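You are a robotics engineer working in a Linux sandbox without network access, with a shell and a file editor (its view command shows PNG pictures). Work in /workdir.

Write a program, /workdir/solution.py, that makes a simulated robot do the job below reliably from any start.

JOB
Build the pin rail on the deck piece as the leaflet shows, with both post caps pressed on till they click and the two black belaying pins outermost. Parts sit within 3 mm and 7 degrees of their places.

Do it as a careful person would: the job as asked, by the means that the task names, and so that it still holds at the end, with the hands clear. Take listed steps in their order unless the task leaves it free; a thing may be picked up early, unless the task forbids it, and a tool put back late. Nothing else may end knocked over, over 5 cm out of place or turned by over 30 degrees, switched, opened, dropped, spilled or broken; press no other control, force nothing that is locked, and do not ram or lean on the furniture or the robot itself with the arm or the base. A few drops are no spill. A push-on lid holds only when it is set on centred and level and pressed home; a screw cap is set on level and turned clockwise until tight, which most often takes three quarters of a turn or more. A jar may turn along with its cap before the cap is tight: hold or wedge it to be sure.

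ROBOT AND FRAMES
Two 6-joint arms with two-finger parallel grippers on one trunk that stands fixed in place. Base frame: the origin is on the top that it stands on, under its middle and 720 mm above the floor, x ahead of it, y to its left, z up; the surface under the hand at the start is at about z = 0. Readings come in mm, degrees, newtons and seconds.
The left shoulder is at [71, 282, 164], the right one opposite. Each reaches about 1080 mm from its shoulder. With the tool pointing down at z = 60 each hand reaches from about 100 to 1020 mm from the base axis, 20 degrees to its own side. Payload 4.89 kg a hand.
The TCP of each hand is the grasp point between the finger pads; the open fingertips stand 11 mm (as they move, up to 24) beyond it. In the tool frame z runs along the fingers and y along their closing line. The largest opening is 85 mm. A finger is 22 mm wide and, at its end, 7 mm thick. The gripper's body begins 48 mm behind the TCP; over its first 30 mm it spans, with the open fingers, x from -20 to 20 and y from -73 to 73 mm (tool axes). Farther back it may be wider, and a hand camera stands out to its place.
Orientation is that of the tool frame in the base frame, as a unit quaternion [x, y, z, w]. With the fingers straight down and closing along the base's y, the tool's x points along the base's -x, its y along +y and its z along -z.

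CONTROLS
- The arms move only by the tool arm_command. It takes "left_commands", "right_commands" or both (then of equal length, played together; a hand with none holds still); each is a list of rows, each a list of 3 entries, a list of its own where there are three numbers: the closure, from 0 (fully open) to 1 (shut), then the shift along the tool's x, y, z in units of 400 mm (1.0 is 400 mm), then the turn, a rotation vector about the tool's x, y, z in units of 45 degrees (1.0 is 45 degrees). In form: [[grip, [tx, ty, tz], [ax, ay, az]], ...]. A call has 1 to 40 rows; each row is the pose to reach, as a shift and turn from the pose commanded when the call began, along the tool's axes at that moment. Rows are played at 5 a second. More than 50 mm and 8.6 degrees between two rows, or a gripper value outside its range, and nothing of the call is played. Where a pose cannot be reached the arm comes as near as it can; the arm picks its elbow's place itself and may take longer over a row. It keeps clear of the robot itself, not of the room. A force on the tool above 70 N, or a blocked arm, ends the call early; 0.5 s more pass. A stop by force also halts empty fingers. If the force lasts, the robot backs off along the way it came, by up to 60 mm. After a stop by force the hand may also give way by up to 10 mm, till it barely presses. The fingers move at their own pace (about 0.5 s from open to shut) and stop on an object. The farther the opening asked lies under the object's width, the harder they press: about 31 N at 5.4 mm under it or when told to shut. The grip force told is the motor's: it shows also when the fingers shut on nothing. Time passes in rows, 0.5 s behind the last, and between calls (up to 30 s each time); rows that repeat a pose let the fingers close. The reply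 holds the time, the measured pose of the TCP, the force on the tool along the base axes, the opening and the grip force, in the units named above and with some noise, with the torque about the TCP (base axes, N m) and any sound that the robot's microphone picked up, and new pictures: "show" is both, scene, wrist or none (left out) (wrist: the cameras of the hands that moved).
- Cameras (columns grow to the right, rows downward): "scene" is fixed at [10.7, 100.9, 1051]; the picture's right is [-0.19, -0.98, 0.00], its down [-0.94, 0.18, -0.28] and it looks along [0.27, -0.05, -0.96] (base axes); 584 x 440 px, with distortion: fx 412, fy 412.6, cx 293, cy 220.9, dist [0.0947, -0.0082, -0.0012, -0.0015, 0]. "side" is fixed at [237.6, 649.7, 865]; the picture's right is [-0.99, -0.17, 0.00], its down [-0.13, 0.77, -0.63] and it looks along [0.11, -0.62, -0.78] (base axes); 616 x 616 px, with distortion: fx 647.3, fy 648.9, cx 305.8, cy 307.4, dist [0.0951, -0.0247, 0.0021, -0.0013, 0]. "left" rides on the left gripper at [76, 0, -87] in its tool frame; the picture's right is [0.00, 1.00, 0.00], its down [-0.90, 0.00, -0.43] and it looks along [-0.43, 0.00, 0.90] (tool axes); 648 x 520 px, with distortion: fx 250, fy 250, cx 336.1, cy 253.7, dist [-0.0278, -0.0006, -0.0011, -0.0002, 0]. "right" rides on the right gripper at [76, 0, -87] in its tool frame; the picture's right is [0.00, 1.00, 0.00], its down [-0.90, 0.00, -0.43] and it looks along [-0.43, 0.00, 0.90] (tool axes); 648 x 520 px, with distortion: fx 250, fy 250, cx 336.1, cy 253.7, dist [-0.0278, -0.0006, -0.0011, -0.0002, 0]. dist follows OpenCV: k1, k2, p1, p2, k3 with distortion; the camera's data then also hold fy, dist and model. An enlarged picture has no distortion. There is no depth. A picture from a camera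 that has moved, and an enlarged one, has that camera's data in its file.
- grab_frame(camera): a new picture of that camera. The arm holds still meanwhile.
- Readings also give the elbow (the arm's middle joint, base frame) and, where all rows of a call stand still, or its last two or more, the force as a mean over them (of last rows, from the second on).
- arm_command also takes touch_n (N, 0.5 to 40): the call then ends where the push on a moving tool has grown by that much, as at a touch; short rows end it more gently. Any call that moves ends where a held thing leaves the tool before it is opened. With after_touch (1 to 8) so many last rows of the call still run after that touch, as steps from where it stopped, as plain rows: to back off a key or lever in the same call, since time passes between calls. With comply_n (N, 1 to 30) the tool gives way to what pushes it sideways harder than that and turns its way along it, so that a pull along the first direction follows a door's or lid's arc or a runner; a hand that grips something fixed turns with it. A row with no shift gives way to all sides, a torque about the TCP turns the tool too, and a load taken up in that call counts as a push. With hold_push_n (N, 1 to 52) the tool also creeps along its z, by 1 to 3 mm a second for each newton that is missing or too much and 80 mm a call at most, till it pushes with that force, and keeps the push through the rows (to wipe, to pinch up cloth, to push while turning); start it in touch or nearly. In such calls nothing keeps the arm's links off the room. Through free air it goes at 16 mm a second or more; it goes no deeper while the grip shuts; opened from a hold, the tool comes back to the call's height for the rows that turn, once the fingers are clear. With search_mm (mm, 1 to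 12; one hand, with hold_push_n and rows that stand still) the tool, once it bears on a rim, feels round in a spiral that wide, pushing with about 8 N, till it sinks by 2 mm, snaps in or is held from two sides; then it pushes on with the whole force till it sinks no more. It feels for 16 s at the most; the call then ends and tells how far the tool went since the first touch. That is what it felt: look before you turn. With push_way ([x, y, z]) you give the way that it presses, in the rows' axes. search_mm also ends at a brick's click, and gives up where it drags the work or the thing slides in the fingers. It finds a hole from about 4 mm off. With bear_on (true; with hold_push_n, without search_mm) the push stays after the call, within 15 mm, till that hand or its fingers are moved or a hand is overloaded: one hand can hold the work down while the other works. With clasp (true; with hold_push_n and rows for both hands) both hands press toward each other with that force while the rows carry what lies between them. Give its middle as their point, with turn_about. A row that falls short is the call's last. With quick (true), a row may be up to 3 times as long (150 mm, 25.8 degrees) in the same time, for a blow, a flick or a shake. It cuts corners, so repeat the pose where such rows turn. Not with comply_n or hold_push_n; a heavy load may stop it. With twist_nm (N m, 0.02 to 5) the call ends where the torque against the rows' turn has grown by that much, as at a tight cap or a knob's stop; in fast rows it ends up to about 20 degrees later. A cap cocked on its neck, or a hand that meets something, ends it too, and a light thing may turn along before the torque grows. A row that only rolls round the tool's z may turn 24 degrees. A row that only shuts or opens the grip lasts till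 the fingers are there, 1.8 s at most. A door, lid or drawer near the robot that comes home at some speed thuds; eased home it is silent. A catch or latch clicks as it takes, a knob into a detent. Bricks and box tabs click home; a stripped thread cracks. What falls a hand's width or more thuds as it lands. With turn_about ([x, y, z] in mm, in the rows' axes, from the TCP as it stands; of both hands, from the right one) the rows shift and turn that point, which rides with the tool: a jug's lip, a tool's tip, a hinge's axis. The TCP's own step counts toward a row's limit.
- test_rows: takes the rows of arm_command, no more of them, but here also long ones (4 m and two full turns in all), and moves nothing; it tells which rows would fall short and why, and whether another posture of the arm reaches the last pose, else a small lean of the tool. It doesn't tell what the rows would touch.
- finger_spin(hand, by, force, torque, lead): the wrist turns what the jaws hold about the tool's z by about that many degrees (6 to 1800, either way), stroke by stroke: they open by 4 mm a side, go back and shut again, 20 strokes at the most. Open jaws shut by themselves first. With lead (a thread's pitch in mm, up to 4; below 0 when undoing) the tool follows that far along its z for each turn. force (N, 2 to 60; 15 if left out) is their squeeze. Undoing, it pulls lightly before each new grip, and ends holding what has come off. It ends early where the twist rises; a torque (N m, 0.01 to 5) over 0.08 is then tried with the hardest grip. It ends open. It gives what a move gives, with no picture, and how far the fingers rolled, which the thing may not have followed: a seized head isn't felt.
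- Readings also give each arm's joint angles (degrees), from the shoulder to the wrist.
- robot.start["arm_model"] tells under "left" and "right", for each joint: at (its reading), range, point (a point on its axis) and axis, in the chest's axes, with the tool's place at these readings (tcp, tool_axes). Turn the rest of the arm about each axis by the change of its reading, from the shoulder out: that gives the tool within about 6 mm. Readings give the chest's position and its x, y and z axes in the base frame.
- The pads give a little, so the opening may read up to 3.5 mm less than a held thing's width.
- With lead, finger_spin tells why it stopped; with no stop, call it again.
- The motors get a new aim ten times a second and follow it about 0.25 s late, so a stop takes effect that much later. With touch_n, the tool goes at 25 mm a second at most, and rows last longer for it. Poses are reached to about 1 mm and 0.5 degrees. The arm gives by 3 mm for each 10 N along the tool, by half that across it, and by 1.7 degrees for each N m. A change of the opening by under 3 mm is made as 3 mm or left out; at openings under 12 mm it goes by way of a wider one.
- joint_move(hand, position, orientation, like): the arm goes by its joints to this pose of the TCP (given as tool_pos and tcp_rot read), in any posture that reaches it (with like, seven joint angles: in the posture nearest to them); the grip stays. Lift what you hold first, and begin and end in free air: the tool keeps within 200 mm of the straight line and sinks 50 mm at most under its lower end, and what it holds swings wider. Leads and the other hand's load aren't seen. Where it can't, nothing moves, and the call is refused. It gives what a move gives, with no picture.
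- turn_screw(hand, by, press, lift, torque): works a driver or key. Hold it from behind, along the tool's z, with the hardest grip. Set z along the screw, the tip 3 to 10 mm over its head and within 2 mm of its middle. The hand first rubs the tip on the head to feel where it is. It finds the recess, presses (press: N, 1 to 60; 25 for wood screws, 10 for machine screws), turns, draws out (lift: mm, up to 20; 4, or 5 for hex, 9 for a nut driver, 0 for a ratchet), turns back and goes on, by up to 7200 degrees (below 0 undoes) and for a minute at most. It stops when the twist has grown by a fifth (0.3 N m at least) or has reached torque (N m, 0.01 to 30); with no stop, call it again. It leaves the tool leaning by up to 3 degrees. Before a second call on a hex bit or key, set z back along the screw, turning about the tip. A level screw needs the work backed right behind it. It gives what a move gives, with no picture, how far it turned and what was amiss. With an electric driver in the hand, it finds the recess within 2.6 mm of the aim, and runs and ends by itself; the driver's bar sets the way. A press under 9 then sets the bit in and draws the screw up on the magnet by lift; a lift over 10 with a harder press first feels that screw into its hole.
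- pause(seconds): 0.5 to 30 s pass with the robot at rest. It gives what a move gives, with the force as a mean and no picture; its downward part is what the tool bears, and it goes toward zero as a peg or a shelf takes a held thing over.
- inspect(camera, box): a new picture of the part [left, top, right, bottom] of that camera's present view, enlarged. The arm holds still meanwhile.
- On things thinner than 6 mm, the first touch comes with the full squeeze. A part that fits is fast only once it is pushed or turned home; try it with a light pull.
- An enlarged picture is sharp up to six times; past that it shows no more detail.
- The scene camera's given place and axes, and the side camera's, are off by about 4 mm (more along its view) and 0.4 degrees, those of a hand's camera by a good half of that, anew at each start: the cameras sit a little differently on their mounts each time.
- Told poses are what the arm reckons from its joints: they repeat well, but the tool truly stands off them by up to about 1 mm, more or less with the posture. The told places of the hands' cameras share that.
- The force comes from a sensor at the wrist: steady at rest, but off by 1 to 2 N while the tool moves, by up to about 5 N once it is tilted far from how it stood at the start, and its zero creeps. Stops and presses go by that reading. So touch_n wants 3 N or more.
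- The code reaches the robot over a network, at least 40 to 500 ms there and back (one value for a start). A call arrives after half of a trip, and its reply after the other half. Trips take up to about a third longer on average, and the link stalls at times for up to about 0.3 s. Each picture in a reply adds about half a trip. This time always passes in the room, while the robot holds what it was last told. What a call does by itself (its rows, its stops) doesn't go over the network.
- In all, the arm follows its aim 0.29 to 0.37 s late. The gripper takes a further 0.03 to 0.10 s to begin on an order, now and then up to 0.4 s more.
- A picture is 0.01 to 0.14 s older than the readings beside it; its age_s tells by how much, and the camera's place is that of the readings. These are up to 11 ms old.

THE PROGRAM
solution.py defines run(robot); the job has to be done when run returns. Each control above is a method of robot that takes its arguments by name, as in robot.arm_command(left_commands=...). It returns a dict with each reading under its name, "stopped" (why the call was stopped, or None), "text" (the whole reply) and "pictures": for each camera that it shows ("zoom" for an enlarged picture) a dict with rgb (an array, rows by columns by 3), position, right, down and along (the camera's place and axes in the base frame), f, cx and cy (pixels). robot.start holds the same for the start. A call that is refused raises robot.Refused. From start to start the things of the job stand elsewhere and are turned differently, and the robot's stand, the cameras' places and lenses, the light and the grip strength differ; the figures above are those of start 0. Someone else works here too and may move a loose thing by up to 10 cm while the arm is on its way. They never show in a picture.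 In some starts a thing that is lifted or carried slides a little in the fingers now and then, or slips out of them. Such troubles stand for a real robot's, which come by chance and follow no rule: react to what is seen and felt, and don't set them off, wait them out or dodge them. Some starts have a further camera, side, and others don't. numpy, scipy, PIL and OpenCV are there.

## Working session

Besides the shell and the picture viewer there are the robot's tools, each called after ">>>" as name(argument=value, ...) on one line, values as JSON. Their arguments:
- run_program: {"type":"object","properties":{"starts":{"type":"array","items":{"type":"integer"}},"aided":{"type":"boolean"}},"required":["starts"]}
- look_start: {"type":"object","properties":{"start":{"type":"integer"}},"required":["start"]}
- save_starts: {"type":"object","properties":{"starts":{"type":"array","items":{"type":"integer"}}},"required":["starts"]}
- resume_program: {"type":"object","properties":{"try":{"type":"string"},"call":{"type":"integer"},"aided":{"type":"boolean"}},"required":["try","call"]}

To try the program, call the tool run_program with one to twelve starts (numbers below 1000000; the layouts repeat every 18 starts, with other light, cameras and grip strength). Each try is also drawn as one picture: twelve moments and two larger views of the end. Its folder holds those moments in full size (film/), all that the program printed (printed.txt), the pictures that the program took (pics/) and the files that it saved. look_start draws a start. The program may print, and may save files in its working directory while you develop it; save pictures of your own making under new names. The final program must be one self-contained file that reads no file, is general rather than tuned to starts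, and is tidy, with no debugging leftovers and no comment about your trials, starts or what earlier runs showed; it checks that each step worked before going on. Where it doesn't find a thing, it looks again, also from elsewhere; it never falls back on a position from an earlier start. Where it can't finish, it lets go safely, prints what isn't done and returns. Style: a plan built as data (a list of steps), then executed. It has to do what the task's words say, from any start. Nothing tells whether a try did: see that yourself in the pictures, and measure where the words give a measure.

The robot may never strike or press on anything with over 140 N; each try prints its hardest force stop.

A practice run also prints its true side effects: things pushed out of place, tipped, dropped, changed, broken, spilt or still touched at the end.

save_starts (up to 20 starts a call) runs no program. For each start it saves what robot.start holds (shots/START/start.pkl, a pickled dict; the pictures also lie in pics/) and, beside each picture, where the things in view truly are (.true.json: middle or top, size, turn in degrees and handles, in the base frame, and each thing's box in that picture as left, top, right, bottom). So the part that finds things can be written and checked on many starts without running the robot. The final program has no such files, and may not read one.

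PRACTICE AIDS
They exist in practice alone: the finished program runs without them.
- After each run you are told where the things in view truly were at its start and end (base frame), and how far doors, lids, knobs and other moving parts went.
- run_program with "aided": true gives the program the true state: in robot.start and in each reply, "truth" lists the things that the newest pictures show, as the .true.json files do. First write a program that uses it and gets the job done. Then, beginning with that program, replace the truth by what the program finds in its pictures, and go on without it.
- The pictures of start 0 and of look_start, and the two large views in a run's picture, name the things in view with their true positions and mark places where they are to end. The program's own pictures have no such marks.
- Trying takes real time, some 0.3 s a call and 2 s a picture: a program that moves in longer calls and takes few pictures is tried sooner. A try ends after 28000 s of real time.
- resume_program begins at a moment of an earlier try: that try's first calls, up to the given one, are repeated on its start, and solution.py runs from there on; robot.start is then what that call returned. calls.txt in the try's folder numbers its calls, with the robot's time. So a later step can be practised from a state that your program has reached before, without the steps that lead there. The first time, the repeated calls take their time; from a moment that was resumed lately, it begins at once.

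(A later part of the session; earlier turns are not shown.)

```bash
cd /workdir; python3 -c "
import pickle,json,glob
for i in range(18):
    s=pickle.load(open(f'shots/{i}/start.pkl','rb'))
    print('==',i,list(s['pictures']),s['left_tool_pos'],s['right_tool_pos'],s['chest position'],s['left_tcp_rot'],s['right_tcp_rot'],s['arm_model']['left']['point'][0],s['arm_model']['right']['point'][0])
    for c in s['pictures']:
        p=s['pictures'][c]; print('   ',c,p['position'],p['along'],p['f'],p['rgb'].shape, p.get('model'))
    seen={}
    for f in glob.glob(f'shots/{i}/pics/*.true.json'):
        for t in json.load(open(f))['things']:
            seen[(t['name'],tuple(t['centre']))]=t
    for k in sorted(seen):
        t=seen[k]
        if 'belay' in t['name'] and 'iron' not in t['name']: continue
        print('  ',t['name'],t['centre'],t['size'],t['yaw'],t['tilt'],t['foot_top_z'])
"
```

```text
== 0 ['scene', 'right', 'left', 'side'] [590.7, 329.9, 350.6] [537.4, -159.3, 329.3] [-0.0, 0.0, 164.1] [0.0, 1.0, 0.0, 0.0] [0.0, 1.0, 0.001, -0.001] [60.0, 420.0, 0.0] [60.0, -420.0, 0.0]
    scene [  10.7  100.9 1051. ] [ 0.2743 -0.053  -0.9602] 412.0 (440, 584, 3) radial
    right [ 462.1 -159.5  417. ] [ 4.303e-01  4.000e-04 -9.026e-01] 250.0 (520, 648, 3) radial
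    left [515.  329.9 437. ] [ 4.307e-01 -2.000e-04 -9.025e-01] 250.0 (520, 648, 3) radial
    side [237.6 649.7 865. ] [ 0.1055 -0.6172 -0.7797] 647.3 (616, 616, 3) radial
   bitt post [390.0, 175.0, 60.0] [22.0, 22.0, 102.0] -90.0 0 [9.0, 111.0]
   bitt post [390.0, 230.0, 60.0] [22.0, 22.0, 102.0] -90.0 0 [9.0, 111.0]
   deck piece [330.0, 0.0, 22.0] [250.0, 70.0, 26.0] -90.0 0 [9.0, 35.0]
   iron belaying pin [265.0, -175.0, 40.0] [12.0, 12.0, 61.0] -90.0 0 [9.0, 70.0]
   iron belaying pin [395.0, -230.0, 40.0] [12.0, 12.0, 61.0] -90.0 0 [9.0, 70.0]
   pin rail [199.0, 226.0, 13.0] [240.0, 26.0, 14.0] -105.0 34 [0.0, 26.0]
   pin rail board [340.0, 0.0, 16.0] [520.0, 250.0, 31.0] -90.0 0 [0.0, 31.0]
   pin rail leaflet [593.0, 20.0, 133.0] [420.0, 193.0, 265.0] -90.0 0 [0.0, 265.0]
   post cap [313.0, 272.0, 12.0] [20.0, 20.0, 24.0] -152.0 0 [0.0, 24.0]
   post cap [450.0, 243.0, 21.0] [20.0, 20.0, 24.0] 130.0 0 [9.0, 33.0]
== 1 ['scene', 'right', 'left', 'side'] [558.4, 53.1, 314.1] [601.7, -399.6, 276.5] [-0.1, 0.2, 164.0] [0.0, 1.0, 0.0, 0.0] [0.0, 1.0, 0.0, 0.0] [60.0, 420.0, 0.0] [60.0, -420.0, 0.0]
    scene [ -93.3   42.1 1352.1] [ 0.3452 -0.111  -0.932 ] 574.2 (440, 584, 3) radial
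    right [ 525.4 -399.3  364.1] [ 4.303e-01 -4.000e-04 -9.028e-01] 250.0 (520, 648, 3) radial
    left [482.6  53.  400.4] [ 4.309e-01 -3.000e-04 -9.023e-01] 250.0 (520, 648, 3) radial
    side [ 437.1  641.7 1163. ] [-0.1421 -0.5459 -0.8257] 815.0 (616, 616, 3) radial
   bitt post [390.0, 125.0, 60.0] [22.0, 22.0, 102.0] -90.0 0 [9.0, 111.0]
   bitt post [390.0, 180.0, 60.0] [22.0, 22.0, 102.0] -90.0 0 [9.0, 111.0]
   deck piece [330.0, -50.0, 22.0] [250.0, 70.0, 26.0] -90.0 0 [9.0, 35.0]
   iron belaying pin [265.0, -225.0, 40.0] [12.0, 12.0, 61.0] -90.0 0 [9.0, 70.0]
   iron belaying pin [395.0, -280.0, 40.0] [12.0, 12.0, 61.0] -90.0 0 [9.0, 70.0]
   pin rail [243.0, -50.0, 16.0] [240.0, 26.0, 14.0] -90.0 0 [9.0, 23.0]
   pin rail board [340.0, -50.0, 16.0] [520.0, 250.0, 31.0] -90.0 0 [0.0, 31.0]
   pin rail leaflet [593.0, -31.0, 133.0] [420.0, 193.0, 265.0] -87.0 0 [0.0, 265.0]
   post cap [256.0, 125.0, 21.0] [20.0, 20.0, 24.0] 5.0 0 [9.0, 33.0]
   post cap [432.0, 176.0, 21.0] [20.0, 20.0, 24.0] 145.0 0 [9.0, 33.0]
== 2 ['scene', 'right', 'left', 'side'] [549.4, 110.0, 258.7] [502.9, -454.9, 295.9] [0.0, -0.2, 163.9] [0.0, 1.0, 0.0, -0.001] [-0.001, 1.0, 0.0, 0.0] [60.0, 420.0, 0.0] [60.0, -420.0, 0.0]
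    scene [ -31.4  -39.6 1023.6] [ 0.3487 -0.0711 -0.9345] 458.1 (440, 584, 3) radial
    right [ 427.5 -454.9  383.2] [ 4.303e-01  8.000e-04 -9.028e-01] 250.0 (520, 648, 3) radial
    left [474.  110.1 345.2] [ 0.4291  0.001  -0.9032] 250.0 (520, 648, 3) radial
    side [ 142.6 -515.4 1353. ] [ 0.1237  0.3552 -0.9266] 815.0 (616, 616, 3) radial
   bitt post [390.0, 125.0, 60.0] [22.0, 22.0, 102.0] -90.0 0 [9.0, 111.0]
   bitt post [390.0, 180.0, 60.0] [22.0, 22.0, 102.0] -90.0 0 [9.0, 111.0]
   deck piece [330.0, -50.0, 22.0] [250.0, 70.0, 26.0] -90.0 0 [9.0, 35.0]
   iron belaying pin [265.0, -225.0, 40.0] [12.0, 12.0, 61.0] -90.0 0 [9.0, 70.0]
   iron belaying pin [395.0, -280.0, 40.0] [12.0, 12.0, 61.0] -90.0 0 [9.0, 70.0]
   pin rail [202.0, -171.0, 13.0] [240.0, 26.0, 14.0] -85.0 15 [0.0, 26.0]
   pin rail board [340.0, -50.0, 16.0] [520.0, 250.0, 31.0] -90.0 0 [0.0, 31.0]
   pin rail leaflet [611.0, -38.0, 133.0] [420.0, 193.0, 265.0] -92.0 0 [0.0, 265.0]
   post cap [220.0, 142.0, 21.0] [20.0, 20.0, 24.0] 147.0 0 [9.0, 33.0]
   post cap [319.0, 205.0, 21.0] [20.0, 20.0, 24.0] 45.0 0 [9.0, 33.0]
== 3 ['scene', 'right', 'left', 'side'] [538.4, 157.4, 256.2] [517.1, -217.1, 298.0] [0.1, -0.0, 163.9] [0.0, 1.0, 0.0, 0.0] [-0.001, 1.0, 0.0, 0.0] [60.0, 420.0, 0.0] [60.0, -420.0, 0.0]
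    scene [  29.7   38.1 1023.3] [ 0.2107 -0.0842 -0.9739] 372.1 (440, 584, 3) radial
    right [ 441.6 -217.   385.6] [ 4.302e-01 -8.000e-04 -9.027e-01] 250.0 (520, 648, 3) radial
    left [462.7 157.2 342.4] [ 0.4307 -0.0014 -0.9025] 250.0 (520, 648, 3) radial
    side [184.  703.9 706.6] [ 0.0433 -0.6935 -0.7192] 526.8 (616, 616, 3) radial
   bitt post [290.0, 175.0, 60.0] [22.0, 22.0, 102.0] -90.0 0 [9.0, 111.0]
   bitt post [290.0, 230.0, 60.0] [22.0, 22.0, 102.0] -90.0 0 [9.0, 111.0]
   deck piece [230.0, 0.0, 22.0] [250.0, 70.0, 26.0] -90.0 0 [9.0, 35.0]
   iron belaying pin [165.0, -175.0, 40.0] [12.0, 12.0, 61.0] -90.0 0 [9.0, 70.0]
   iron belaying pin [295.0, -230.0, 40.0] [12.0, 12.0, 61.0] -90.0 0 [9.0, 70.0]
   pin rail [141.0, 90.0, 16.0] [240.0, 26.0, 14.0] 88.0 0 [9.0, 23.0]
   pin rail board [240.0, 0.0, 16.0] [520.0, 250.0, 31.0] -90.0 0 [0.0, 31.0]
   pin rail leaflet [531.0, -27.0, 133.0] [420.0, 193.0, 265.0] -91.0 0 [0.0, 265.0]
   post cap [225.0, 190.0, 21.0] [20.0, 20.0, 24.0] 137.0 0 [9.0, 33.0]
   post cap [251.0, 274.0, 12.0] [20.0, 20.0, 24.0] -141.0 0 [0.0, 24.0]
== 4 ['scene', 'right', 'left', 'side'] [509.2, 235.9, 352.8] [576.0, -227.9, 334.3] [-0.1, -0.0, 164.1] [-0.001, 1.0, 0.0, 0.0] [0.0, 1.0, 0.0, -0.001] [60.0, 420.0, 0.0] [60.0, -420.0, 0.0]
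    scene [ -61.2  284.7 1340.5] [ 0.2886 -0.3012 -0.9088] 574.2 (440, 584, 3) radial
    right [ 500.3 -227.6  422. ] [ 4.298e-01 -3.000e-04 -9.029e-01] 250.0 (520, 648, 3) radial
    left [433.6 236.  439.2] [ 4.308e-01 -6.000e-04 -9.024e-01] 250.0 (520, 648, 3) radial
    side [-34.4 700.2 650.8] [ 0.3464 -0.7293 -0.59  ] 566.3 (616, 616, 3) radial
   bitt post [390.0, 175.0, 60.0] [22.0, 22.0, 102.0] -90.0 0 [9.0, 111.0]
   bitt post [390.0, 230.0, 60.0] [22.0, 22.0, 102.0] -90.0 0 [9.0, 111.0]
   deck piece [330.0, 0.0, 22.0] [250.0, 70.0, 26.0] -90.0 0 [9.0, 35.0]
   iron belaying pin [265.0, -175.0, 40.0] [12.0, 12.0, 61.0] -90.0 0 [9.0, 70.0]
   iron belaying pin [395.0, -230.0, 40.0] [12.0, 12.0, 61.0] -90.0 0 [9.0, 70.0]
   pin rail [202.0, 36.0, 15.0] [240.0, 26.0, 14.0] 120.0 6 [0.0, 29.0]
   pin rail leaflet [613.0, -18.0, 133.0] [420.0, 193.0, 265.0] -87.0 0 [0.0, 265.0]
   post cap [337.0, 228.0, 21.0] [20.0, 20.0, 24.0] 99.0 0 [9.0, 33.0]
   post cap [344.0, 274.0, 12.0] [20.0, 20.0, 24.0] -67.0 0 [0.0, 24.0]
== 5 ['scene', 'right', 'left', 'side'] [547.2, 125.1, 316.2] [483.0, -371.9, 299.8] [0.0, -0.0, 164.1] [0.0, 1.0, 0.0, 0.0] [0.0, 1.0, 0.0, 0.0] [60.0, 420.0, 0.0] [60.0, -420.0, 0.0]
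    scene [  42.  -167.5  994.9] [ 0.299   0.0523 -0.9528] 405.9 (440, 584, 3) radial
    right [ 406.9 -372.2  387.4] [ 0.4303 -0.001  -0.9027] 250.0 (520, 648, 3) radial
    left [471.3 124.8 402.2] [ 4.305e-01 -8.000e-04 -9.026e-01] 250.0 (520, 648, 3) radial
    side [393.  620.7 629.2] [-0.117  -0.7918 -0.5994] 586.2 (616, 616, 3) radial
   bitt post [390.0, 125.0, 60.0] [22.0, 22.0, 102.0] -90.0 0 [9.0, 111.0]
   bitt post [390.0, 180.0, 60.0] [22.0, 22.0, 102.0] -90.0 0 [9.0, 111.0]
   deck piece [330.0, -50.0, 22.0] [250.0, 70.0, 26.0] -90.0 0 [9.0, 35.0]
   iron belaying pin [265.0, -225.0, 40.0] [12.0, 12.0, 61.0] -90.0 0 [9.0, 70.0]
   iron belaying pin [395.0, -280.0, 40.0] [12.0, 12.0, 61.0] -90.0 0 [9.0, 70.0]
   pin rail [211.0, -44.0, 16.0] [240.0, 26.0, 14.0] 117.0 8 [0.0, 31.0]
   pin rail board [340.0, -50.0, 16.0] [520.0, 250.0, 31.0] -90.0 0 [0.0, 31.0]
   pin rail leaflet [593.0, -44.0, 133.0] [420.0, 193.0, 265.0] -87.0 0 [0.0, 265.0]
   post cap [184.0, 201.0, 9.0] [20.0, 20.0, 24.0] -102.0 105 [-6.0, 24.0]
   post cap [258.0, 189.0, 21.0] [20.0, 20.0, 24.0] -34.0 0 [9.0, 33.0]
== 6 ['scene', 'right', 'left', 'side'] [581.3, 183.6, 308.7] [678.0, -417.0, 272.3] [-0.0, 0.1, 163.9] [-0.001, 1.0, -0.001, 0.0] [0.0, 1.0, 0.001, 0.001] [60.0, 420.0, 0.0] [60.0, -420.0, 0.0]
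    scene [ 141.5 -112.1 1455.8] [ 0.1469  0.0087 -0.9891] 574.2 (440, 584, 3) radial
    right [ 602.  -417.3  359.9] [ 0.4315  0.0011 -0.9022] 250.0 (520, 648, 3) radial
    left [505.6 183.8 394.7] [ 4.300e-01 -8.000e-04 -9.029e-01] 250.0 (520, 648, 3) radial
    side [ 54.7 786.3 395.1] [ 0.3995 -0.8696 -0.29  ] 792.6 (616, 616, 3) radial
   bitt post [390.0, 175.0, 60.0] [22.0, 22.0, 102.0] -90.0 0 [9.0, 111.0]
   bitt post [390.0, 230.0, 60.0] [22.0, 22.0, 102.0] -90.0 0 [9.0, 111.0]
   deck piece [330.0, 0.0, 22.0] [250.0, 70.0, 26.0] -90.0 0 [9.0, 35.0]
   iron belaying pin [265.0, -175.0, 40.0] [12.0, 12.0, 61.0] -90.0 0 [9.0, 70.0]
   iron belaying pin [395.0, -230.0, 40.0] [12.0, 12.0, 61.0] -90.0 0 [9.0, 70.0]
   pin rail [306.0, -268.0, 13.0] [240.0, 26.0, 14.0] 180.0 31 [0.0, 25.0]
   pin rail board [340.0, 0.0, 16.0] [520.0, 250.0, 31.0] -90.0 0 [0.0, 31.0]
   pin rail leaflet [605.0, -24.0, 133.0] [420.0, 193.0, 265.0] -97.0 0 [0.0, 265.0]
   post cap [344.0, 253.0, 21.0] [20.0, 20.0, 24.0] -45.0 0 [9.0, 33.0]
   post cap [485.0, 255.0, 10.0] [20.0, 20.0, 24.0] -97.0 90 [-3.0, 22.0]
== 7 ['scene', 'right', 'left', 'side'] [606.5, 526.6, 277.7] [555.6, -76.6, 348.7] [-0.1, 0.0, 164.0] [0.001, 1.0, -0.001, -0.001] [0.0, 1.0, 0.0, 0.0] [60.0, 420.0, 0.0] [60.0, -420.0, 0.0]
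    scene [  79.8   -3.7 1046.5] [ 0.24    0.2075 -0.9483] 342.3 (440, 584, 3) radial
    right [479.6 -76.3 436.2] [ 4.312e-01 -5.000e-04 -9.022e-01] 250.0 (520, 648, 3) radial
    left [530.9 527.1 364.1] [ 0.4294 -0.0024 -0.9031] 250.0 (520, 648, 3) radial
    side [ 235.4 1274.   834.6] [ 0.0859 -0.8303 -0.5507] 778.9 (616, 616, 3) radial
   bitt post [390.0, 275.0, 60.0] [22.0, 22.0, 102.0] -90.0 0 [9.0, 111.0]
   bitt post [390.0, 330.0, 60.0] [22.0, 22.0, 102.0] -90.0 0 [9.0, 111.0]
   deck piece [330.0, 100.0, 22.0] [250.0, 70.0, 26.0] -90.0 0 [9.0, 35.0]
   iron belaying pin [265.0, -75.0, 40.0] [12.0, 12.0, 61.0] -90.0 0 [9.0, 70.0]
   iron belaying pin [395.0, -130.0, 40.0] [12.0, 12.0, 61.0] -90.0 0 [9.0, 70.0]
   pin rail [247.0, 309.0, 16.0] [240.0, 26.0, 14.0] 89.0 0 [9.0, 23.0]
   pin rail board [340.0, 100.0, 16.0] [520.0, 250.0, 31.0] -90.0 0 [0.0, 31.0]
   pin rail leaflet [612.0, 137.0, 133.0] [420.0, 193.0, 265.0] -90.0 0 [0.0, 265.0]
   post cap [300.0, 275.0, 21.0] [20.0, 20.0, 24.0] -90.0 0 [9.0, 33.0]
   post cap [307.0, 392.0, 9.0] [20.0, 20.0, 24.0] -124.0 105 [-6.0, 24.0]
== 8 ['scene', 'right', 'left', 'side'] [630.2, 274.6, 256.5] [492.6, -268.9, 308.2] [-0.1, -0.1, 164.0] [0.0, 1.0, 0.0, 0.0] [0.0, 1.0, 0.0, 0.0] [60.0, 420.0, 0.0] [60.0, -420.0, 0.0]
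    scene [ -55.5  -52.5 1376.2] [ 0.3045  0.024  -0.9522] 574.2 (440, 584, 3) radial
    right [ 417.2 -269.   395.5] [ 4.294e-01 -4.000e-04 -9.032e-01] 250.0 (520, 648, 3) radial
    left [554.3 274.7 342.4] [ 4.303e-01  1.000e-04 -9.027e-01] 250.0 (520, 648, 3) radial
    side [ 449.8  770.2 1150.7] [-0.1123 -0.5987 -0.7931] 815.0 (616, 616, 3) radial
   bitt post [390.0, 175.0, 60.0] [22.0, 22.0, 102.0] -90.0 0 [9.0, 111.0]
   bitt post [390.0, 230.0, 60.0] [22.0, 22.0, 102.0] -90.0 0 [9.0, 111.0]
   deck piece [330.0, 0.0, 22.0] [250.0, 70.0, 26.0] -90.0 0 [9.0, 35.0]
   iron belaying pin [265.0, -175.0, 40.0] [12.0, 12.0, 61.0] -90.0 0 [9.0, 70.0]
   iron belaying pin [395.0, -230.0, 40.0] [12.0, 12.0, 61.0] -90.0 0 [9.0, 70.0]
   pin rail [202.0, 4.0, 14.0] [240.0, 26.0, 14.0] -66.0 7 [0.0, 29.0]
   pin rail board [340.0, 0.0, 16.0] [520.0, 250.0, 31.0] -90.0 0 [0.0, 31.0]
   pin rail leaflet [628.0, -81.0, 133.0] [420.0, 193.0, 265.0] -91.0 0 [0.0, 265.0]
   post cap [203.0, 253.0, 12.0] [20.0, 20.0, 24.0] -159.0 0 [0.0, 24.0]
   post cap [298.0, 271.0, 12.0] [20.0, 20.0, 24.0] 166.0 0 [0.0, 24.0]
== 9 ['scene', 'right', 'left', 'side'] [572.6, 187.3, 350.7] [608.4, -216.3, 327.5] [-0.1, -0.1, 164.0] [-0.001, 1.0, -0.001, 0.001] [0.001, 1.0, 0.0, 0.001] [60.0, 420.0, 0.0] [60.0, -420.0, 0.0]
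    scene [ 302.7  102.4 1049.9] [ 0.0194 -0.1401 -0.9899] 510.5 (440, 584, 3) radial
    right [ 532.3 -216.4  414.7] [ 0.4315 -0.0023 -0.9021] 250.0 (520, 648, 3) radial
    left [496.8 187.4 437.1] [ 0.4317 -0.0024 -0.902 ] 250.0 (520, 648, 3) radial
    side [ 20.5 670.  685.8] [ 0.3134 -0.6897 -0.6527] 559.7 (616, 616, 3) radial
   bitt post [390.0, 175.0, 60.0] [22.0, 22.0, 102.0] -90.0 0 [9.0, 111.0]
   bitt post [390.0, 230.0, 60.0] [22.0, 22.0, 102.0] -90.0 0 [9.0, 111.0]
   deck piece [330.0, 0.0, 22.0] [250.0, 70.0, 26.0] -90.0 0 [9.0, 35.0]
   iron belaying pin [265.0, -175.0, 40.0] [12.0, 12.0, 61.0] -90.0 0 [9.0, 70.0]
   iron belaying pin [395.0, -230.0, 40.0] [12.0, 12.0, 61.0] -90.0 0 [9.0, 70.0]
   pin rail [238.0, 85.0, 16.0] [240.0, 26.0, 14.0] 80.0 0 [9.0, 23.0]
   pin rail leaflet [616.0, 3.0, 133.0] [420.0, 193.0, 265.0] -86.0 0 [0.0, 265.0]
   post cap [271.0, 257.0, 21.0] [20.0, 20.0, 24.0] 50.0 0 [9.0, 33.0]
   post cap [366.0, 275.0, 12.0] [20.0, 20.0, 24.0] 73.0 0 [0.0, 24.0]
== 10 ['scene', 'right', 'left', 'side'] [458.3, 396.8, 344.2] [548.2, -120.1, 255.1] [-0.1, -0.1, 164.0] [0.0, 1.0, 0.0, 0.0] [0.0, 1.0, 0.0, 0.0] [60.0, 420.0, 0.0] [60.0, -420.0, 0.0]
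    scene [ -50.4 -228.  1285.1] [ 0.2895  0.2989 -0.9093] 574.2 (440, 584, 3) radial
    right [ 472.3 -119.9  342.5] [ 4.312e-01 -1.000e-04 -9.022e-01] 250.0 (520, 648, 3) radial
    left [382.7 396.8 430.8] [ 4.309e-01 -3.000e-04 -9.024e-01] 250.0 (520, 648, 3) radial
    side [  79.8  863.2 1113. ] [ 0.1758 -0.6198 -0.7648] 815.0 (616, 616, 3) radial
   bitt post [390.0, 275.0, 60.0] [22.0, 22.0, 102.0] -90.0 0 [9.0, 111.0]
   bitt post [390.0, 330.0, 60.0] [22.0, 22.0, 102.0] -90.0 0 [9.0, 111.0]
   deck piece [330.0, 100.0, 22.0] [250.0, 70.0, 26.0] -90.0 0 [9.0, 35.0]
   iron belaying pin [265.0, -75.0, 40.0] [12.0, 12.0, 61.0] -90.0 0 [9.0, 70.0]
   iron belaying pin [395.0, -130.0, 40.0] [12.0, 12.0, 61.0] -90.0 0 [9.0, 70.0]
   pin rail [213.0, 97.0, 16.0] [240.0, 26.0, 14.0] -64.0 8 [0.0, 32.0]
   pin rail board [340.0, 100.0, 16.0] [520.0, 250.0, 31.0] -90.0 0 [0.0, 31.0]
   pin rail leaflet [620.0, 157.0, 133.0] [420.0, 193.0, 265.0] -90.0 0 [0.0, 265.0]
   post cap [229.0, 244.0, 21.0] [20.0, 20.0, 24.0] 15.0 0 [9.0, 33.0]
   post cap [250.0, 308.0, 21.0] [20.0, 20.0, 24.0] 99.0 0 [9.0, 33.0]
== 11 ['scene', 'right', 'left', 'side'] [607.7, 169.0, 273.5] [482.1, -287.0, 335.4] [-0.1, 0.0, 164.0] [0.0, 1.0, 0.0, 0.0] [-0.001, 1.0, 0.0, 0.001] [60.0, 420.0, 0.0] [60.0, -420.0, 0.0]
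    scene [117.1 -34.  988.6] [ 0.2159 -0.0137 -0.9763] 406.1 (440, 584, 3) radial
    right [ 406.  -287.4  422.8] [ 4.343e-01  5.000e-04 -9.008e-01] 250.0 (520, 648, 3) radial
    left [531.9 168.9 359.7] [ 4.330e-01  6.000e-04 -9.015e-01] 250.0 (520, 648, 3) radial
    side [ 404.2  755.3 1062.6] [-0.0775 -0.6303 -0.7725] 815.0 (616, 616, 3) radial
   bitt post [390.0, 175.0, 60.0] [22.0, 22.0, 102.0] -90.0 0 [9.0, 111.0]
   bitt post [390.0, 230.0, 60.0] [22.0, 22.0, 102.0] -90.0 0 [9.0, 111.0]
   deck piece [330.0, 0.0, 22.0] [250.0, 70.0, 26.0] -90.0 0 [9.0, 35.0]
   iron belaying pin [265.0, -175.0, 40.0] [12.0, 12.0, 61.0] -90.0 0 [9.0, 70.0]
   iron belaying pin [395.0, -230.0, 40.0] [12.0, 12.0, 61.0] -90.0 0 [9.0, 70.0]
   pin rail [243.0, 0.0, 16.0] [240.0, 26.0, 14.0] -90.0 0 [9.0, 23.0]
   pin rail board [340.0, 0.0, 16.0] [520.0, 250.0, 31.0] -90.0 0 [0.0, 31.0]
   pin rail leaflet [612.0, 30.0, 133.0] [420.0, 193.0, 265.0] -94.0 0 [0.0, 265.0]
   post cap [287.0, 189.0, 21.0] [20.0, 20.0, 24.0] 71.0 0 [9.0, 33.0]
   post cap [447.0, 244.0, 21.0] [20.0, 20.0, 24.0] -65.0 0 [9.0, 33.0]
== 12 ['scene', 'right', 'left', 'side'] [560.5, 18.7, 335.1] [628.3, -428.8, 356.0] [-0.0, -0.1, 164.0] [0.0, 1.0, 0.0, 0.0] [0.0, 1.0, 0.0, 0.0] [60.0, 420.0, 0.0] [60.0, -420.0, 0.0]
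    scene [ -47.8  -87.8 1099.3] [ 0.3396 -0.029  -0.9401] 382.3 (440, 584, 3) radial
    right [ 552.3 -428.9  443.5] [ 4.307e-01 -5.000e-04 -9.024e-01] 250.0 (520, 648, 3) radial
    left [485.1  18.8 421.3] [ 4.293e-01  1.000e-04 -9.032e-01] 250.0 (520, 648, 3) radial
    side [379.9 618.3 813.2] [-0.1027 -0.7033 -0.7034] 801.9 (616, 616, 3) radial
   bitt post [340.0, 125.0, 60.0] [22.0, 22.0, 102.0] -90.0 0 [9.0, 111.0]
   bitt post [340.0, 180.0, 60.0] [22.0, 22.0, 102.0] -90.0 0 [9.0, 111.0]
   deck piece [280.0, -50.0, 22.0] [250.0, 70.0, 26.0] -90.0 0 [9.0, 35.0]
   iron belaying pin [215.0, -225.0, 40.0] [12.0, 12.0, 61.0] -90.0 0 [9.0, 70.0]
   iron belaying pin [345.0, -280.0, 40.0] [12.0, 12.0, 61.0] -90.0 0 [9.0, 70.0]
   pin rail [155.0, -32.0, 15.0] [240.0, 26.0, 14.0] -116.0 7 [0.0, 30.0]
   pin rail board [290.0, -50.0, 16.0] [520.0, 250.0, 31.0] -90.0 0 [0.0, 31.0]
   pin rail leaflet [575.0, -56.0, 133.0] [420.0, 193.0, 265.0] -90.0 0 [0.0, 265.0]
   post cap [153.0, 161.0, 12.0] [20.0, 20.0, 24.0] 95.0 0 [0.0, 24.0]
   post cap [169.0, 204.0, 21.0] [20.0, 20.0, 24.0] -121.0 0 [9.0, 33.0]
== 13 ['scene', 'right', 'left', 'side'] [492.8, 268.9, 361.4] [507.2, -239.6, 314.8] [-0.0, -0.1, 163.9] [-0.001, 1.0, 0.0, 0.001] [0.0, 1.0, 0.0, 0.0] [60.0, 420.0, 0.0] [60.0, -420.0, 0.0]
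    scene [  8.5 276.3 999.8] [ 0.2632 -0.3788 -0.8872] 499.4 (440, 584, 3) radial
    right [ 431.8 -240.1  402.3] [ 4.307e-01  8.000e-04 -9.025e-01] 250.0 (520, 648, 3) radial
    left [417.  268.9 447.4] [ 4.323e-01  2.000e-04 -9.017e-01] 250.0 (520, 648, 3) radial
    side [ -22.8 1025.4 1443.8] [ 0.1345 -0.6298 -0.7651] 815.0 (616, 616, 3) radial
   bitt post [340.0, 225.0, 60.0] [22.0, 22.0, 102.0] -90.0 0 [9.0, 111.0]
   bitt post [340.0, 280.0, 60.0] [22.0, 22.0, 102.0] -90.0 0 [9.0, 111.0]
   iron belaying pin [215.0, -125.0, 40.0] [12.0, 12.0, 61.0] -90.0 0 [9.0, 70.0]
   iron belaying pin [345.0, -180.0, 40.0] [12.0, 12.0, 61.0] -90.0 0 [9.0, 70.0]
   pin rail [156.0, 40.0, 15.0] [240.0, 26.0, 14.0] -61.0 7 [0.0, 30.0]
   pin rail leaflet [554.0, -16.0, 133.0] [420.0, 193.0, 265.0] -86.0 0 [0.0, 265.0]
   post cap [209.0, 207.0, 21.0] [20.0, 20.0, 24.0] -34.0 0 [9.0, 33.0]
   post cap [260.0, 221.0, 21.0] [20.0, 20.0, 24.0] -177.0 0 [9.0, 33.0]
== 14 ['scene', 'right', 'left', 'side'] [512.2, 378.1, 273.8] [550.5, -107.9, 326.7] [0.1, -0.2, 164.1] [0.0, 1.0, 0.0, 0.0] [0.0, 1.0, 0.0, 0.0] [60.0, 420.0, 0.0] [60.0, -420.0, 0.0]
    scene [ 102.6  143.1 1036.6] [ 0.2165 -0.0419 -0.9754] 411.3 (440, 584, 3) radial
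    right [ 475.  -108.1  414.1] [ 0.431  -0.0013 -0.9023] 250.0 (520, 648, 3) radial
    left [436.6 378.2 360.2] [ 0.4312 -0.0013 -0.9022] 250.0 (520, 648, 3) radial
    side [141.8 775.1 718.6] [ 0.1733 -0.7416 -0.6481] 562.6 (616, 616, 3) radial
   bitt post [390.0, 275.0, 60.0] [22.0, 22.0, 102.0] -90.0 0 [9.0, 111.0]
   bitt post [390.0, 330.0, 60.0] [22.0, 22.0, 102.0] -90.0 0 [9.0, 111.0]
   deck piece [330.0, 100.0, 22.0] [250.0, 70.0, 26.0] -90.0 0 [9.0, 35.0]
   iron belaying pin [265.0, -75.0, 40.0] [12.0, 12.0, 61.0] -90.0 0 [9.0, 70.0]
   iron belaying pin [395.0, -130.0, 40.0] [12.0, 12.0, 61.0] -90.0 0 [9.0, 70.0]
   pin rail [219.0, 134.0, 16.0] [240.0, 26.0, 14.0] -73.0 0 [9.0, 23.0]
   pin rail board [340.0, 100.0, 16.0] [520.0, 250.0, 31.0] -90.0 0 [0.0, 31.0]
   pin rail leaflet [622.0, -16.0, 133.0] [420.0, 193.0, 265.0] -88.0 0 [0.0, 265.0]
   post cap [201.0, 334.0, 12.0] [20.0, 20.0, 24.0] -120.0 0 [0.0, 24.0]
   post cap [277.0, 287.0, 21.0] [20.0, 20.0, 24.0] -8.0 0 [9.0, 33.0]
== 15 ['scene', 'right', 'left', 'side'] [494.2, 265.9, 358.2] [553.0, -96.7, 265.5] [-0.0, 0.0, 164.0] [0.0, 1.0, -0.001, 0.001] [0.0, 1.0, 0.0, 0.0] [60.0, 420.0, 0.0] [60.0, -420.0, 0.0]
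    scene [ -0.    9.1 966.3] [ 0.3114  0.0378 -0.9495] 403.7 (440, 584, 3) radial
    right [476.9 -96.5 352.8] [ 0.4318 -0.0027 -0.902 ] 250.0 (520, 648, 3) radial
    left [418.4 266.1 444.7] [ 0.4333 -0.0042 -0.9012] 250.0 (520, 648, 3) radial
    side [219.5 943.3 965.8] [ 0.0072 -0.727  -0.6866] 809.0 (616, 616, 3) radial
   bitt post [340.0, 225.0, 60.0] [22.0, 22.0, 102.0] -90.0 0 [9.0, 111.0]
   bitt post [340.0, 280.0, 60.0] [22.0, 22.0, 102.0] -90.0 0 [9.0, 111.0]
   deck piece [280.0, 50.0, 22.0] [250.0, 70.0, 26.0] -90.0 0 [9.0, 35.0]
   iron belaying pin [215.0, -125.0, 40.0] [12.0, 12.0, 61.0] -90.0 0 [9.0, 70.0]
   iron belaying pin [345.0, -180.0, 40.0] [12.0, 12.0, 61.0] -90.0 0 [9.0, 70.0]
   pin rail [177.0, 200.0, 16.0] [240.0, 26.0, 14.0] -94.0 0 [9.0, 23.0]
   pin rail board [290.0, 50.0, 16.0] [520.0, 250.0, 31.0] -90.0 0 [0.0, 31.0]
   pin rail leaflet [545.0, 85.0, 133.0] [420.0, 193.0, 265.0] -93.0 0 [0.0, 265.0]
   post cap [154.0, -8.0, 12.0] [20.0, 20.0, 24.0] -179.0 0 [0.0, 24.0]
   post cap [246.0, 322.0, 12.0] [20.0, 20.0, 24.0] 41.0 0 [0.0, 24.0]
== 16 ['scene', 'right', 'left', 'side'] [605.3, 340.8, 276.4] [625.9, -200.5, 311.7] [-0.0, 0.1, 164.1] [0.0, 1.0, 0.0, 0.0] [0.0, 1.0, 0.0, 0.0] [60.0, 420.0, 0.0] [60.0, -420.0, 0.0]
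    scene [-126.7  -29.  1369.3] [ 0.3367  0.0368 -0.9409] 574.2 (440, 584, 3) radial
    right [ 549.9 -200.4  399.1] [ 4.313e-01  7.000e-04 -9.022e-01] 250.0 (520, 648, 3) radial
    left [529.4 340.9 362.7] [ 4.322e-01  4.000e-04 -9.018e-01] 250.0 (520, 648, 3) radial
    side [225.  861.7 617.8] [ 0.1173 -0.8479 -0.517 ] 503.1 (616, 616, 3) radial
   bitt post [340.0, 225.0, 60.0] [22.0, 22.0, 102.0] -90.0 0 [9.0, 111.0]
   bitt post [340.0, 280.0, 60.0] [22.0, 22.0, 102.0] -90.0 0 [9.0, 111.0]
   iron belaying pin [215.0, -125.0, 40.0] [12.0, 12.0, 61.0] -90.0 0 [9.0, 70.0]
   iron belaying pin [345.0, -180.0, 40.0] [12.0, 12.0, 61.0] -90.0 0 [9.0, 70.0]
   pin rail [193.0, 50.0, 16.0] [240.0, 26.0, 14.0] -90.0 0 [9.0, 23.0]
   pin rail leaflet [569.0, 87.0, 133.0] [420.0, 193.0, 265.0] -91.0 0 [0.0, 265.0]
   post cap [182.0, 264.0, 21.0] [20.0, 20.0, 24.0] -3.0 0 [9.0, 33.0]
   post cap [426.0, 312.0, 12.0] [20.0, 20.0, 24.0] 80.0 0 [0.0, 24.0]
== 17 ['scene', 'right', 'left', 'side'] [545.6, 242.5, 277.0] [569.7, -180.6, 305.6] [-0.0, -0.0, 164.1] [0.0, 1.0, 0.0, 0.0] [0.0, 1.0, 0.0, 0.0] [60.0, 420.0, 0.0] [60.0, -420.0, 0.0]
    scene [ -51.1   49.3 1048.6] [ 0.2933 -0.0333 -0.9554] 378.1 (440, 584, 3) radial
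    right [ 494.1 -180.2  393. ] [ 4.296e-01  3.000e-04 -9.030e-01] 250.0 (520, 648, 3) radial
    left [469.7 242.5 363. ] [ 4.308e-01  8.000e-04 -9.025e-01] 250.0 (520, 648, 3) radial
    side [ 252.  1064.2  939.8] [-0.0199 -0.7834 -0.6212] 793.6 (616, 616, 3) radial
   bitt post [290.0, 225.0, 60.0] [22.0, 22.0, 102.0] -90.0 0 [9.0, 111.0]
   bitt post [290.0, 280.0, 60.0] [22.0, 22.0, 102.0] -90.0 0 [9.0, 111.0]
   deck piece [230.0, 50.0, 22.0] [250.0, 70.0, 26.0] -90.0 0 [9.0, 35.0]
   iron belaying pin [165.0, -125.0, 40.0] [12.0, 12.0, 61.0] -90.0 0 [9.0, 70.0]
   iron belaying pin [295.0, -180.0, 40.0] [12.0, 12.0, 61.0] -90.0 0 [9.0, 70.0]
   pin rail [101.0, 43.0, 11.0] [240.0, 26.0, 14.0] 89.0 22 [0.0, 23.0]
   pin rail leaflet [505.0, 73.0, 133.0] [420.0, 193.0, 265.0] -92.0 0 [0.0, 265.0]
   post cap [116.0, 216.0, 21.0] [20.0, 20.0, 24.0] 102.0 0 [9.0, 33.0]
   post cap [249.0, 307.0, 21.0] [20.0, 20.0, 24.0] -45.0 0 [9.0, 33.0]
```

```bash
cd /workdir; mkdir -p tmp; python3 -c "
from PIL import Image
for k in range(2):
    W=Image.new('RGB',(584*3,440*3))
    for i in range(9):
        W.paste(Image.open(f'shots/{i+9*k}/pics/000_scene.png'),(584*(i%3),440*(i//3)))
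    W.save(f'tmp/m{k}.png')
"
```

```text
(no output)
```

View /workdir/tmp/m0.png

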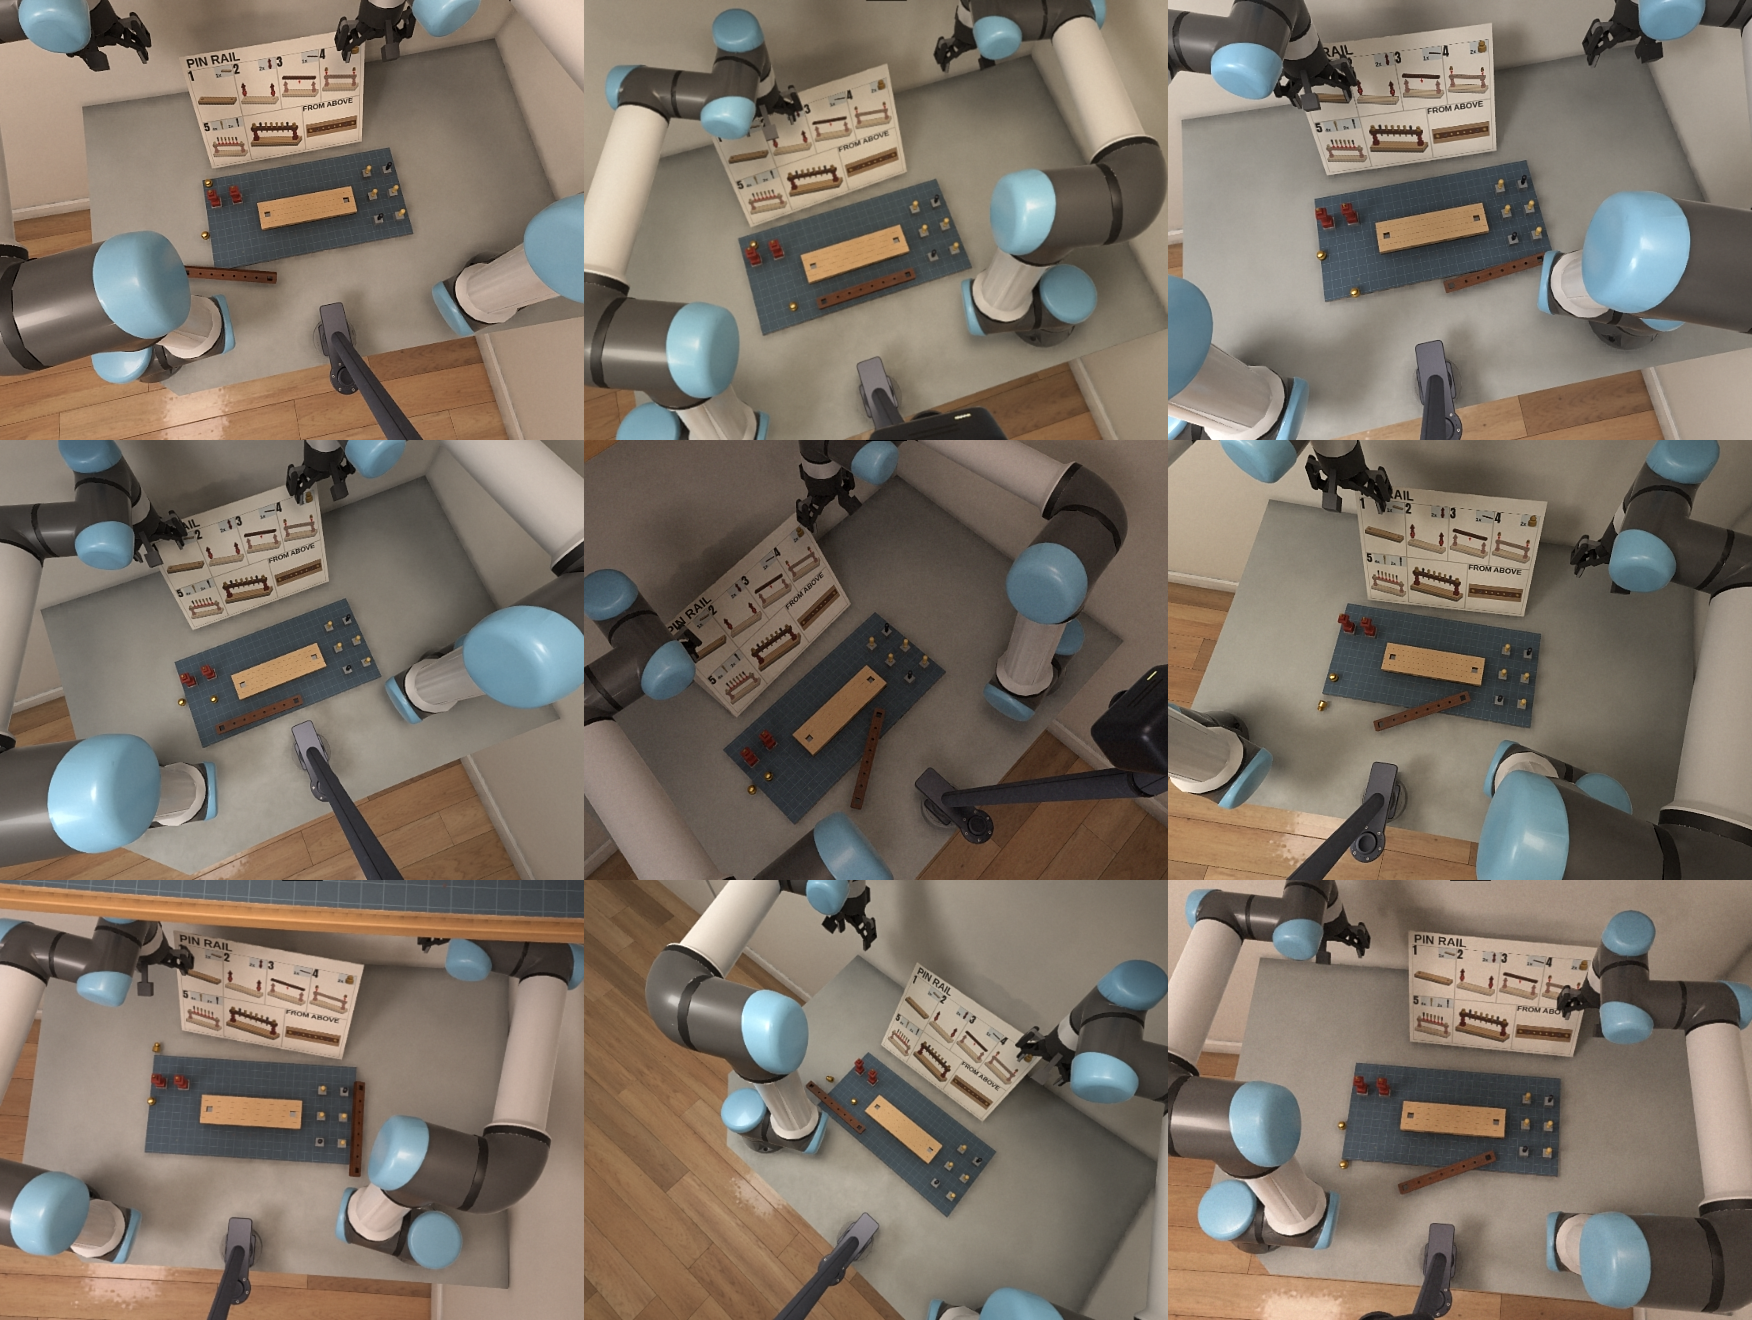

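View /workdir/tmp/m1.png

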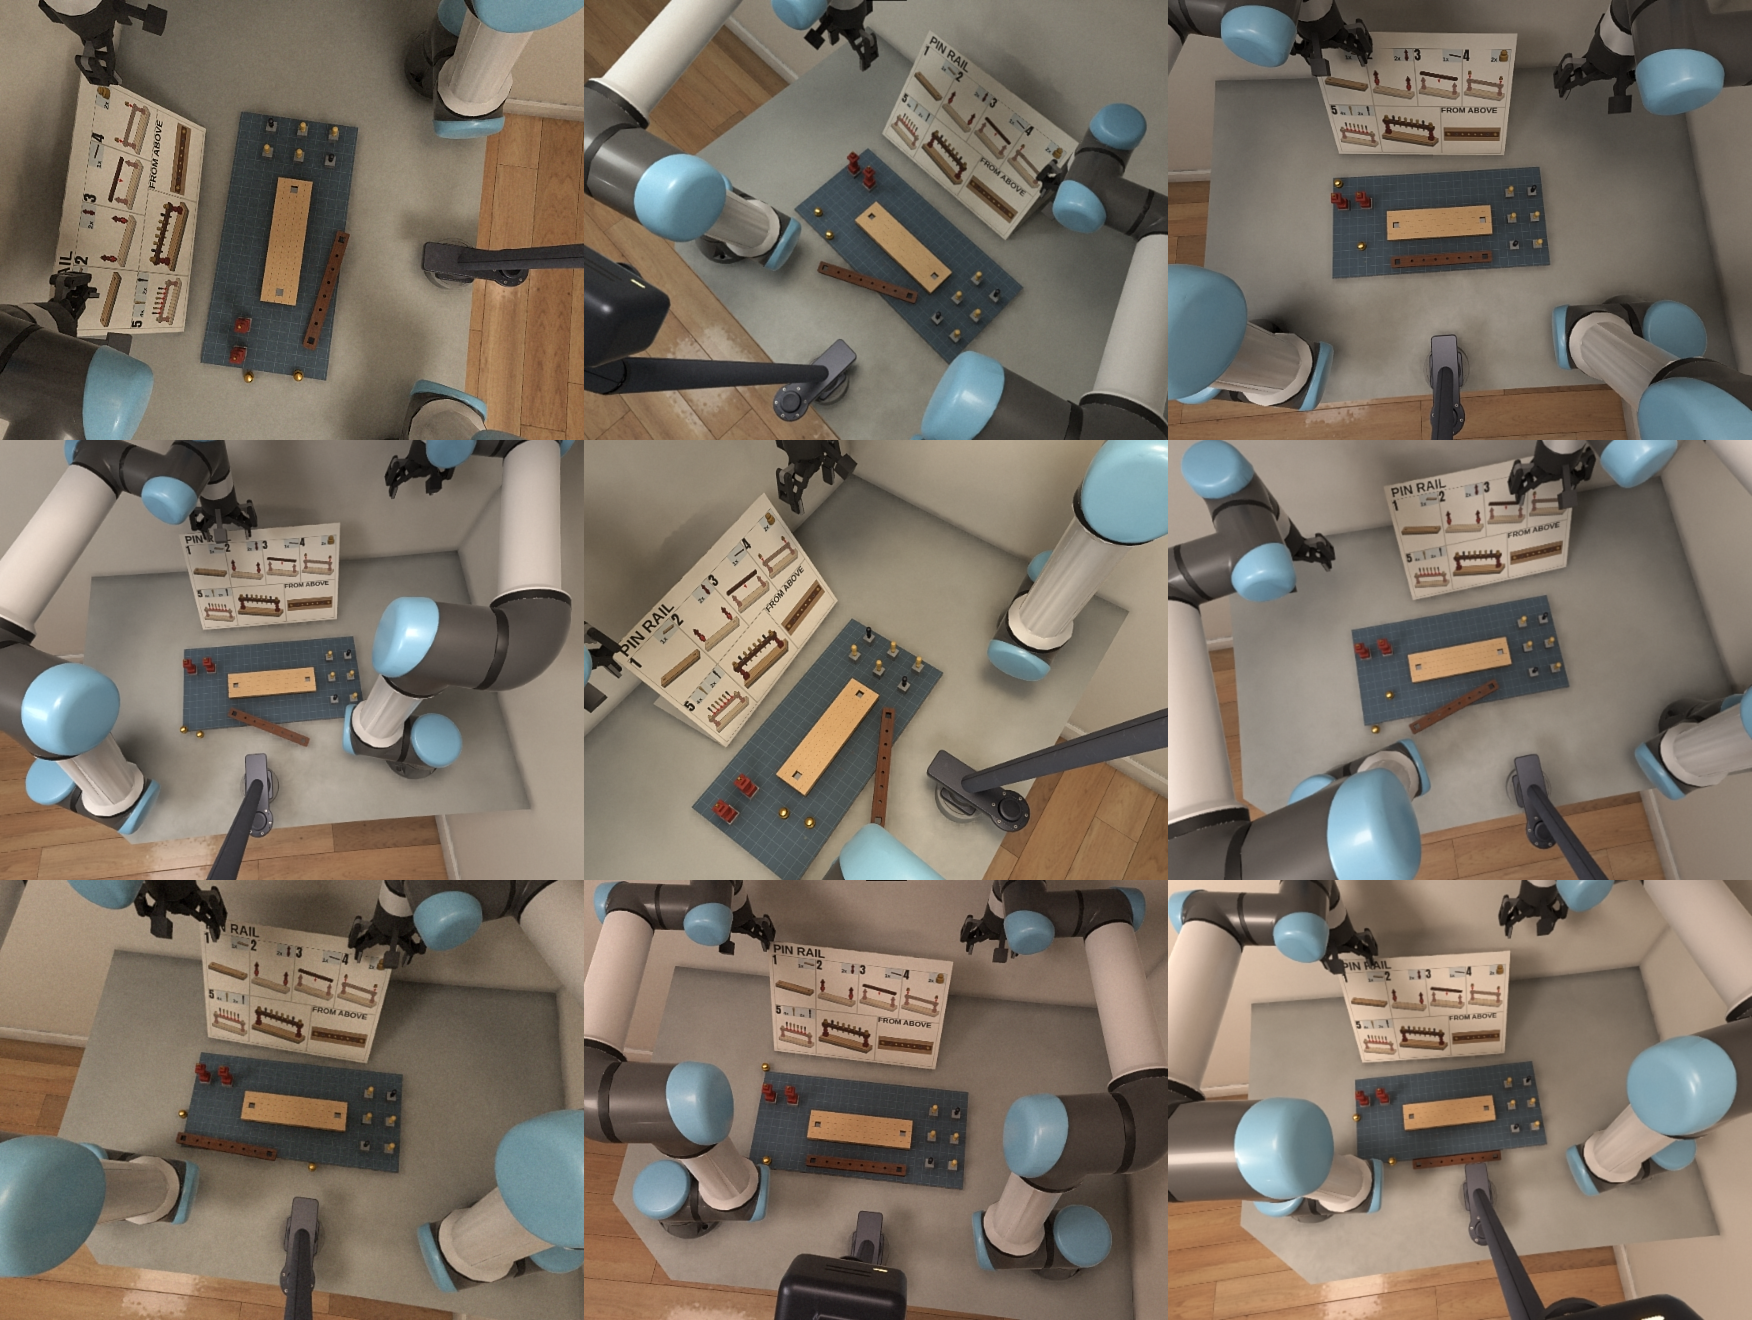

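>>> look_start(start=5)

```text
clock: 0.0
left_tool_pos: [547.2, 125.1, 316.2]
left_tcp_rot: [0.0, 1.0, 0.0, 0.0]
left_force: [0.0, 0.0, 0.0]
left_torque: [0.0, 0.0, 0.0]
left_finger_gap: 85.2
left_grip_force: 0.1
left_joint angles: [17.6, 8.5, 0.0, 85.4, 93.8, 90.0, 17.6]
left_elbow: [116.9, 394.0, 584.2]
right_tool_pos: [483.0, -371.9, 299.8]
right_tcp_rot: [0.0, 1.0, 0.0, 0.0]
right_force: [0.0, 0.0, 0.0]
right_torque: [0.0, 0.0, 0.0]
right_finger_gap: 85.2
right_grip_force: 0.1
right_joint angles: [-11.9, -11.7, 0.0, 107.3, 95.6, 90.0, -11.9]
right_elbow: [-23.0, -395.0, 580.1]
chest position: [0.0, -0.0, 164.1]
chest axes: [[1.0, 0.0004, 0.0], [-0.0004, 1.0, 0.0], [0.0, 0.0, 1.0]]
pictures: runs/002_start5/pics/000_scene.png, runs/002_start5/pics/000_right.png, runs/002_start5/pics/000_left.png, runs/002_start5/pics/000_side.png
```

```bash
cd /workdir; python3 -c "
from PIL import Image
W=Image.new('RGB',(616*3,616*2))
for k,i in enumerate([3,6,7,13,15,17]):
    W.paste(Image.open(f'shots/{i}/pics/000_side.png'),(616*(k%3),616*(k//3)))
W.save(f'tmp/m0.png')
"
```

```text
(no output)
```

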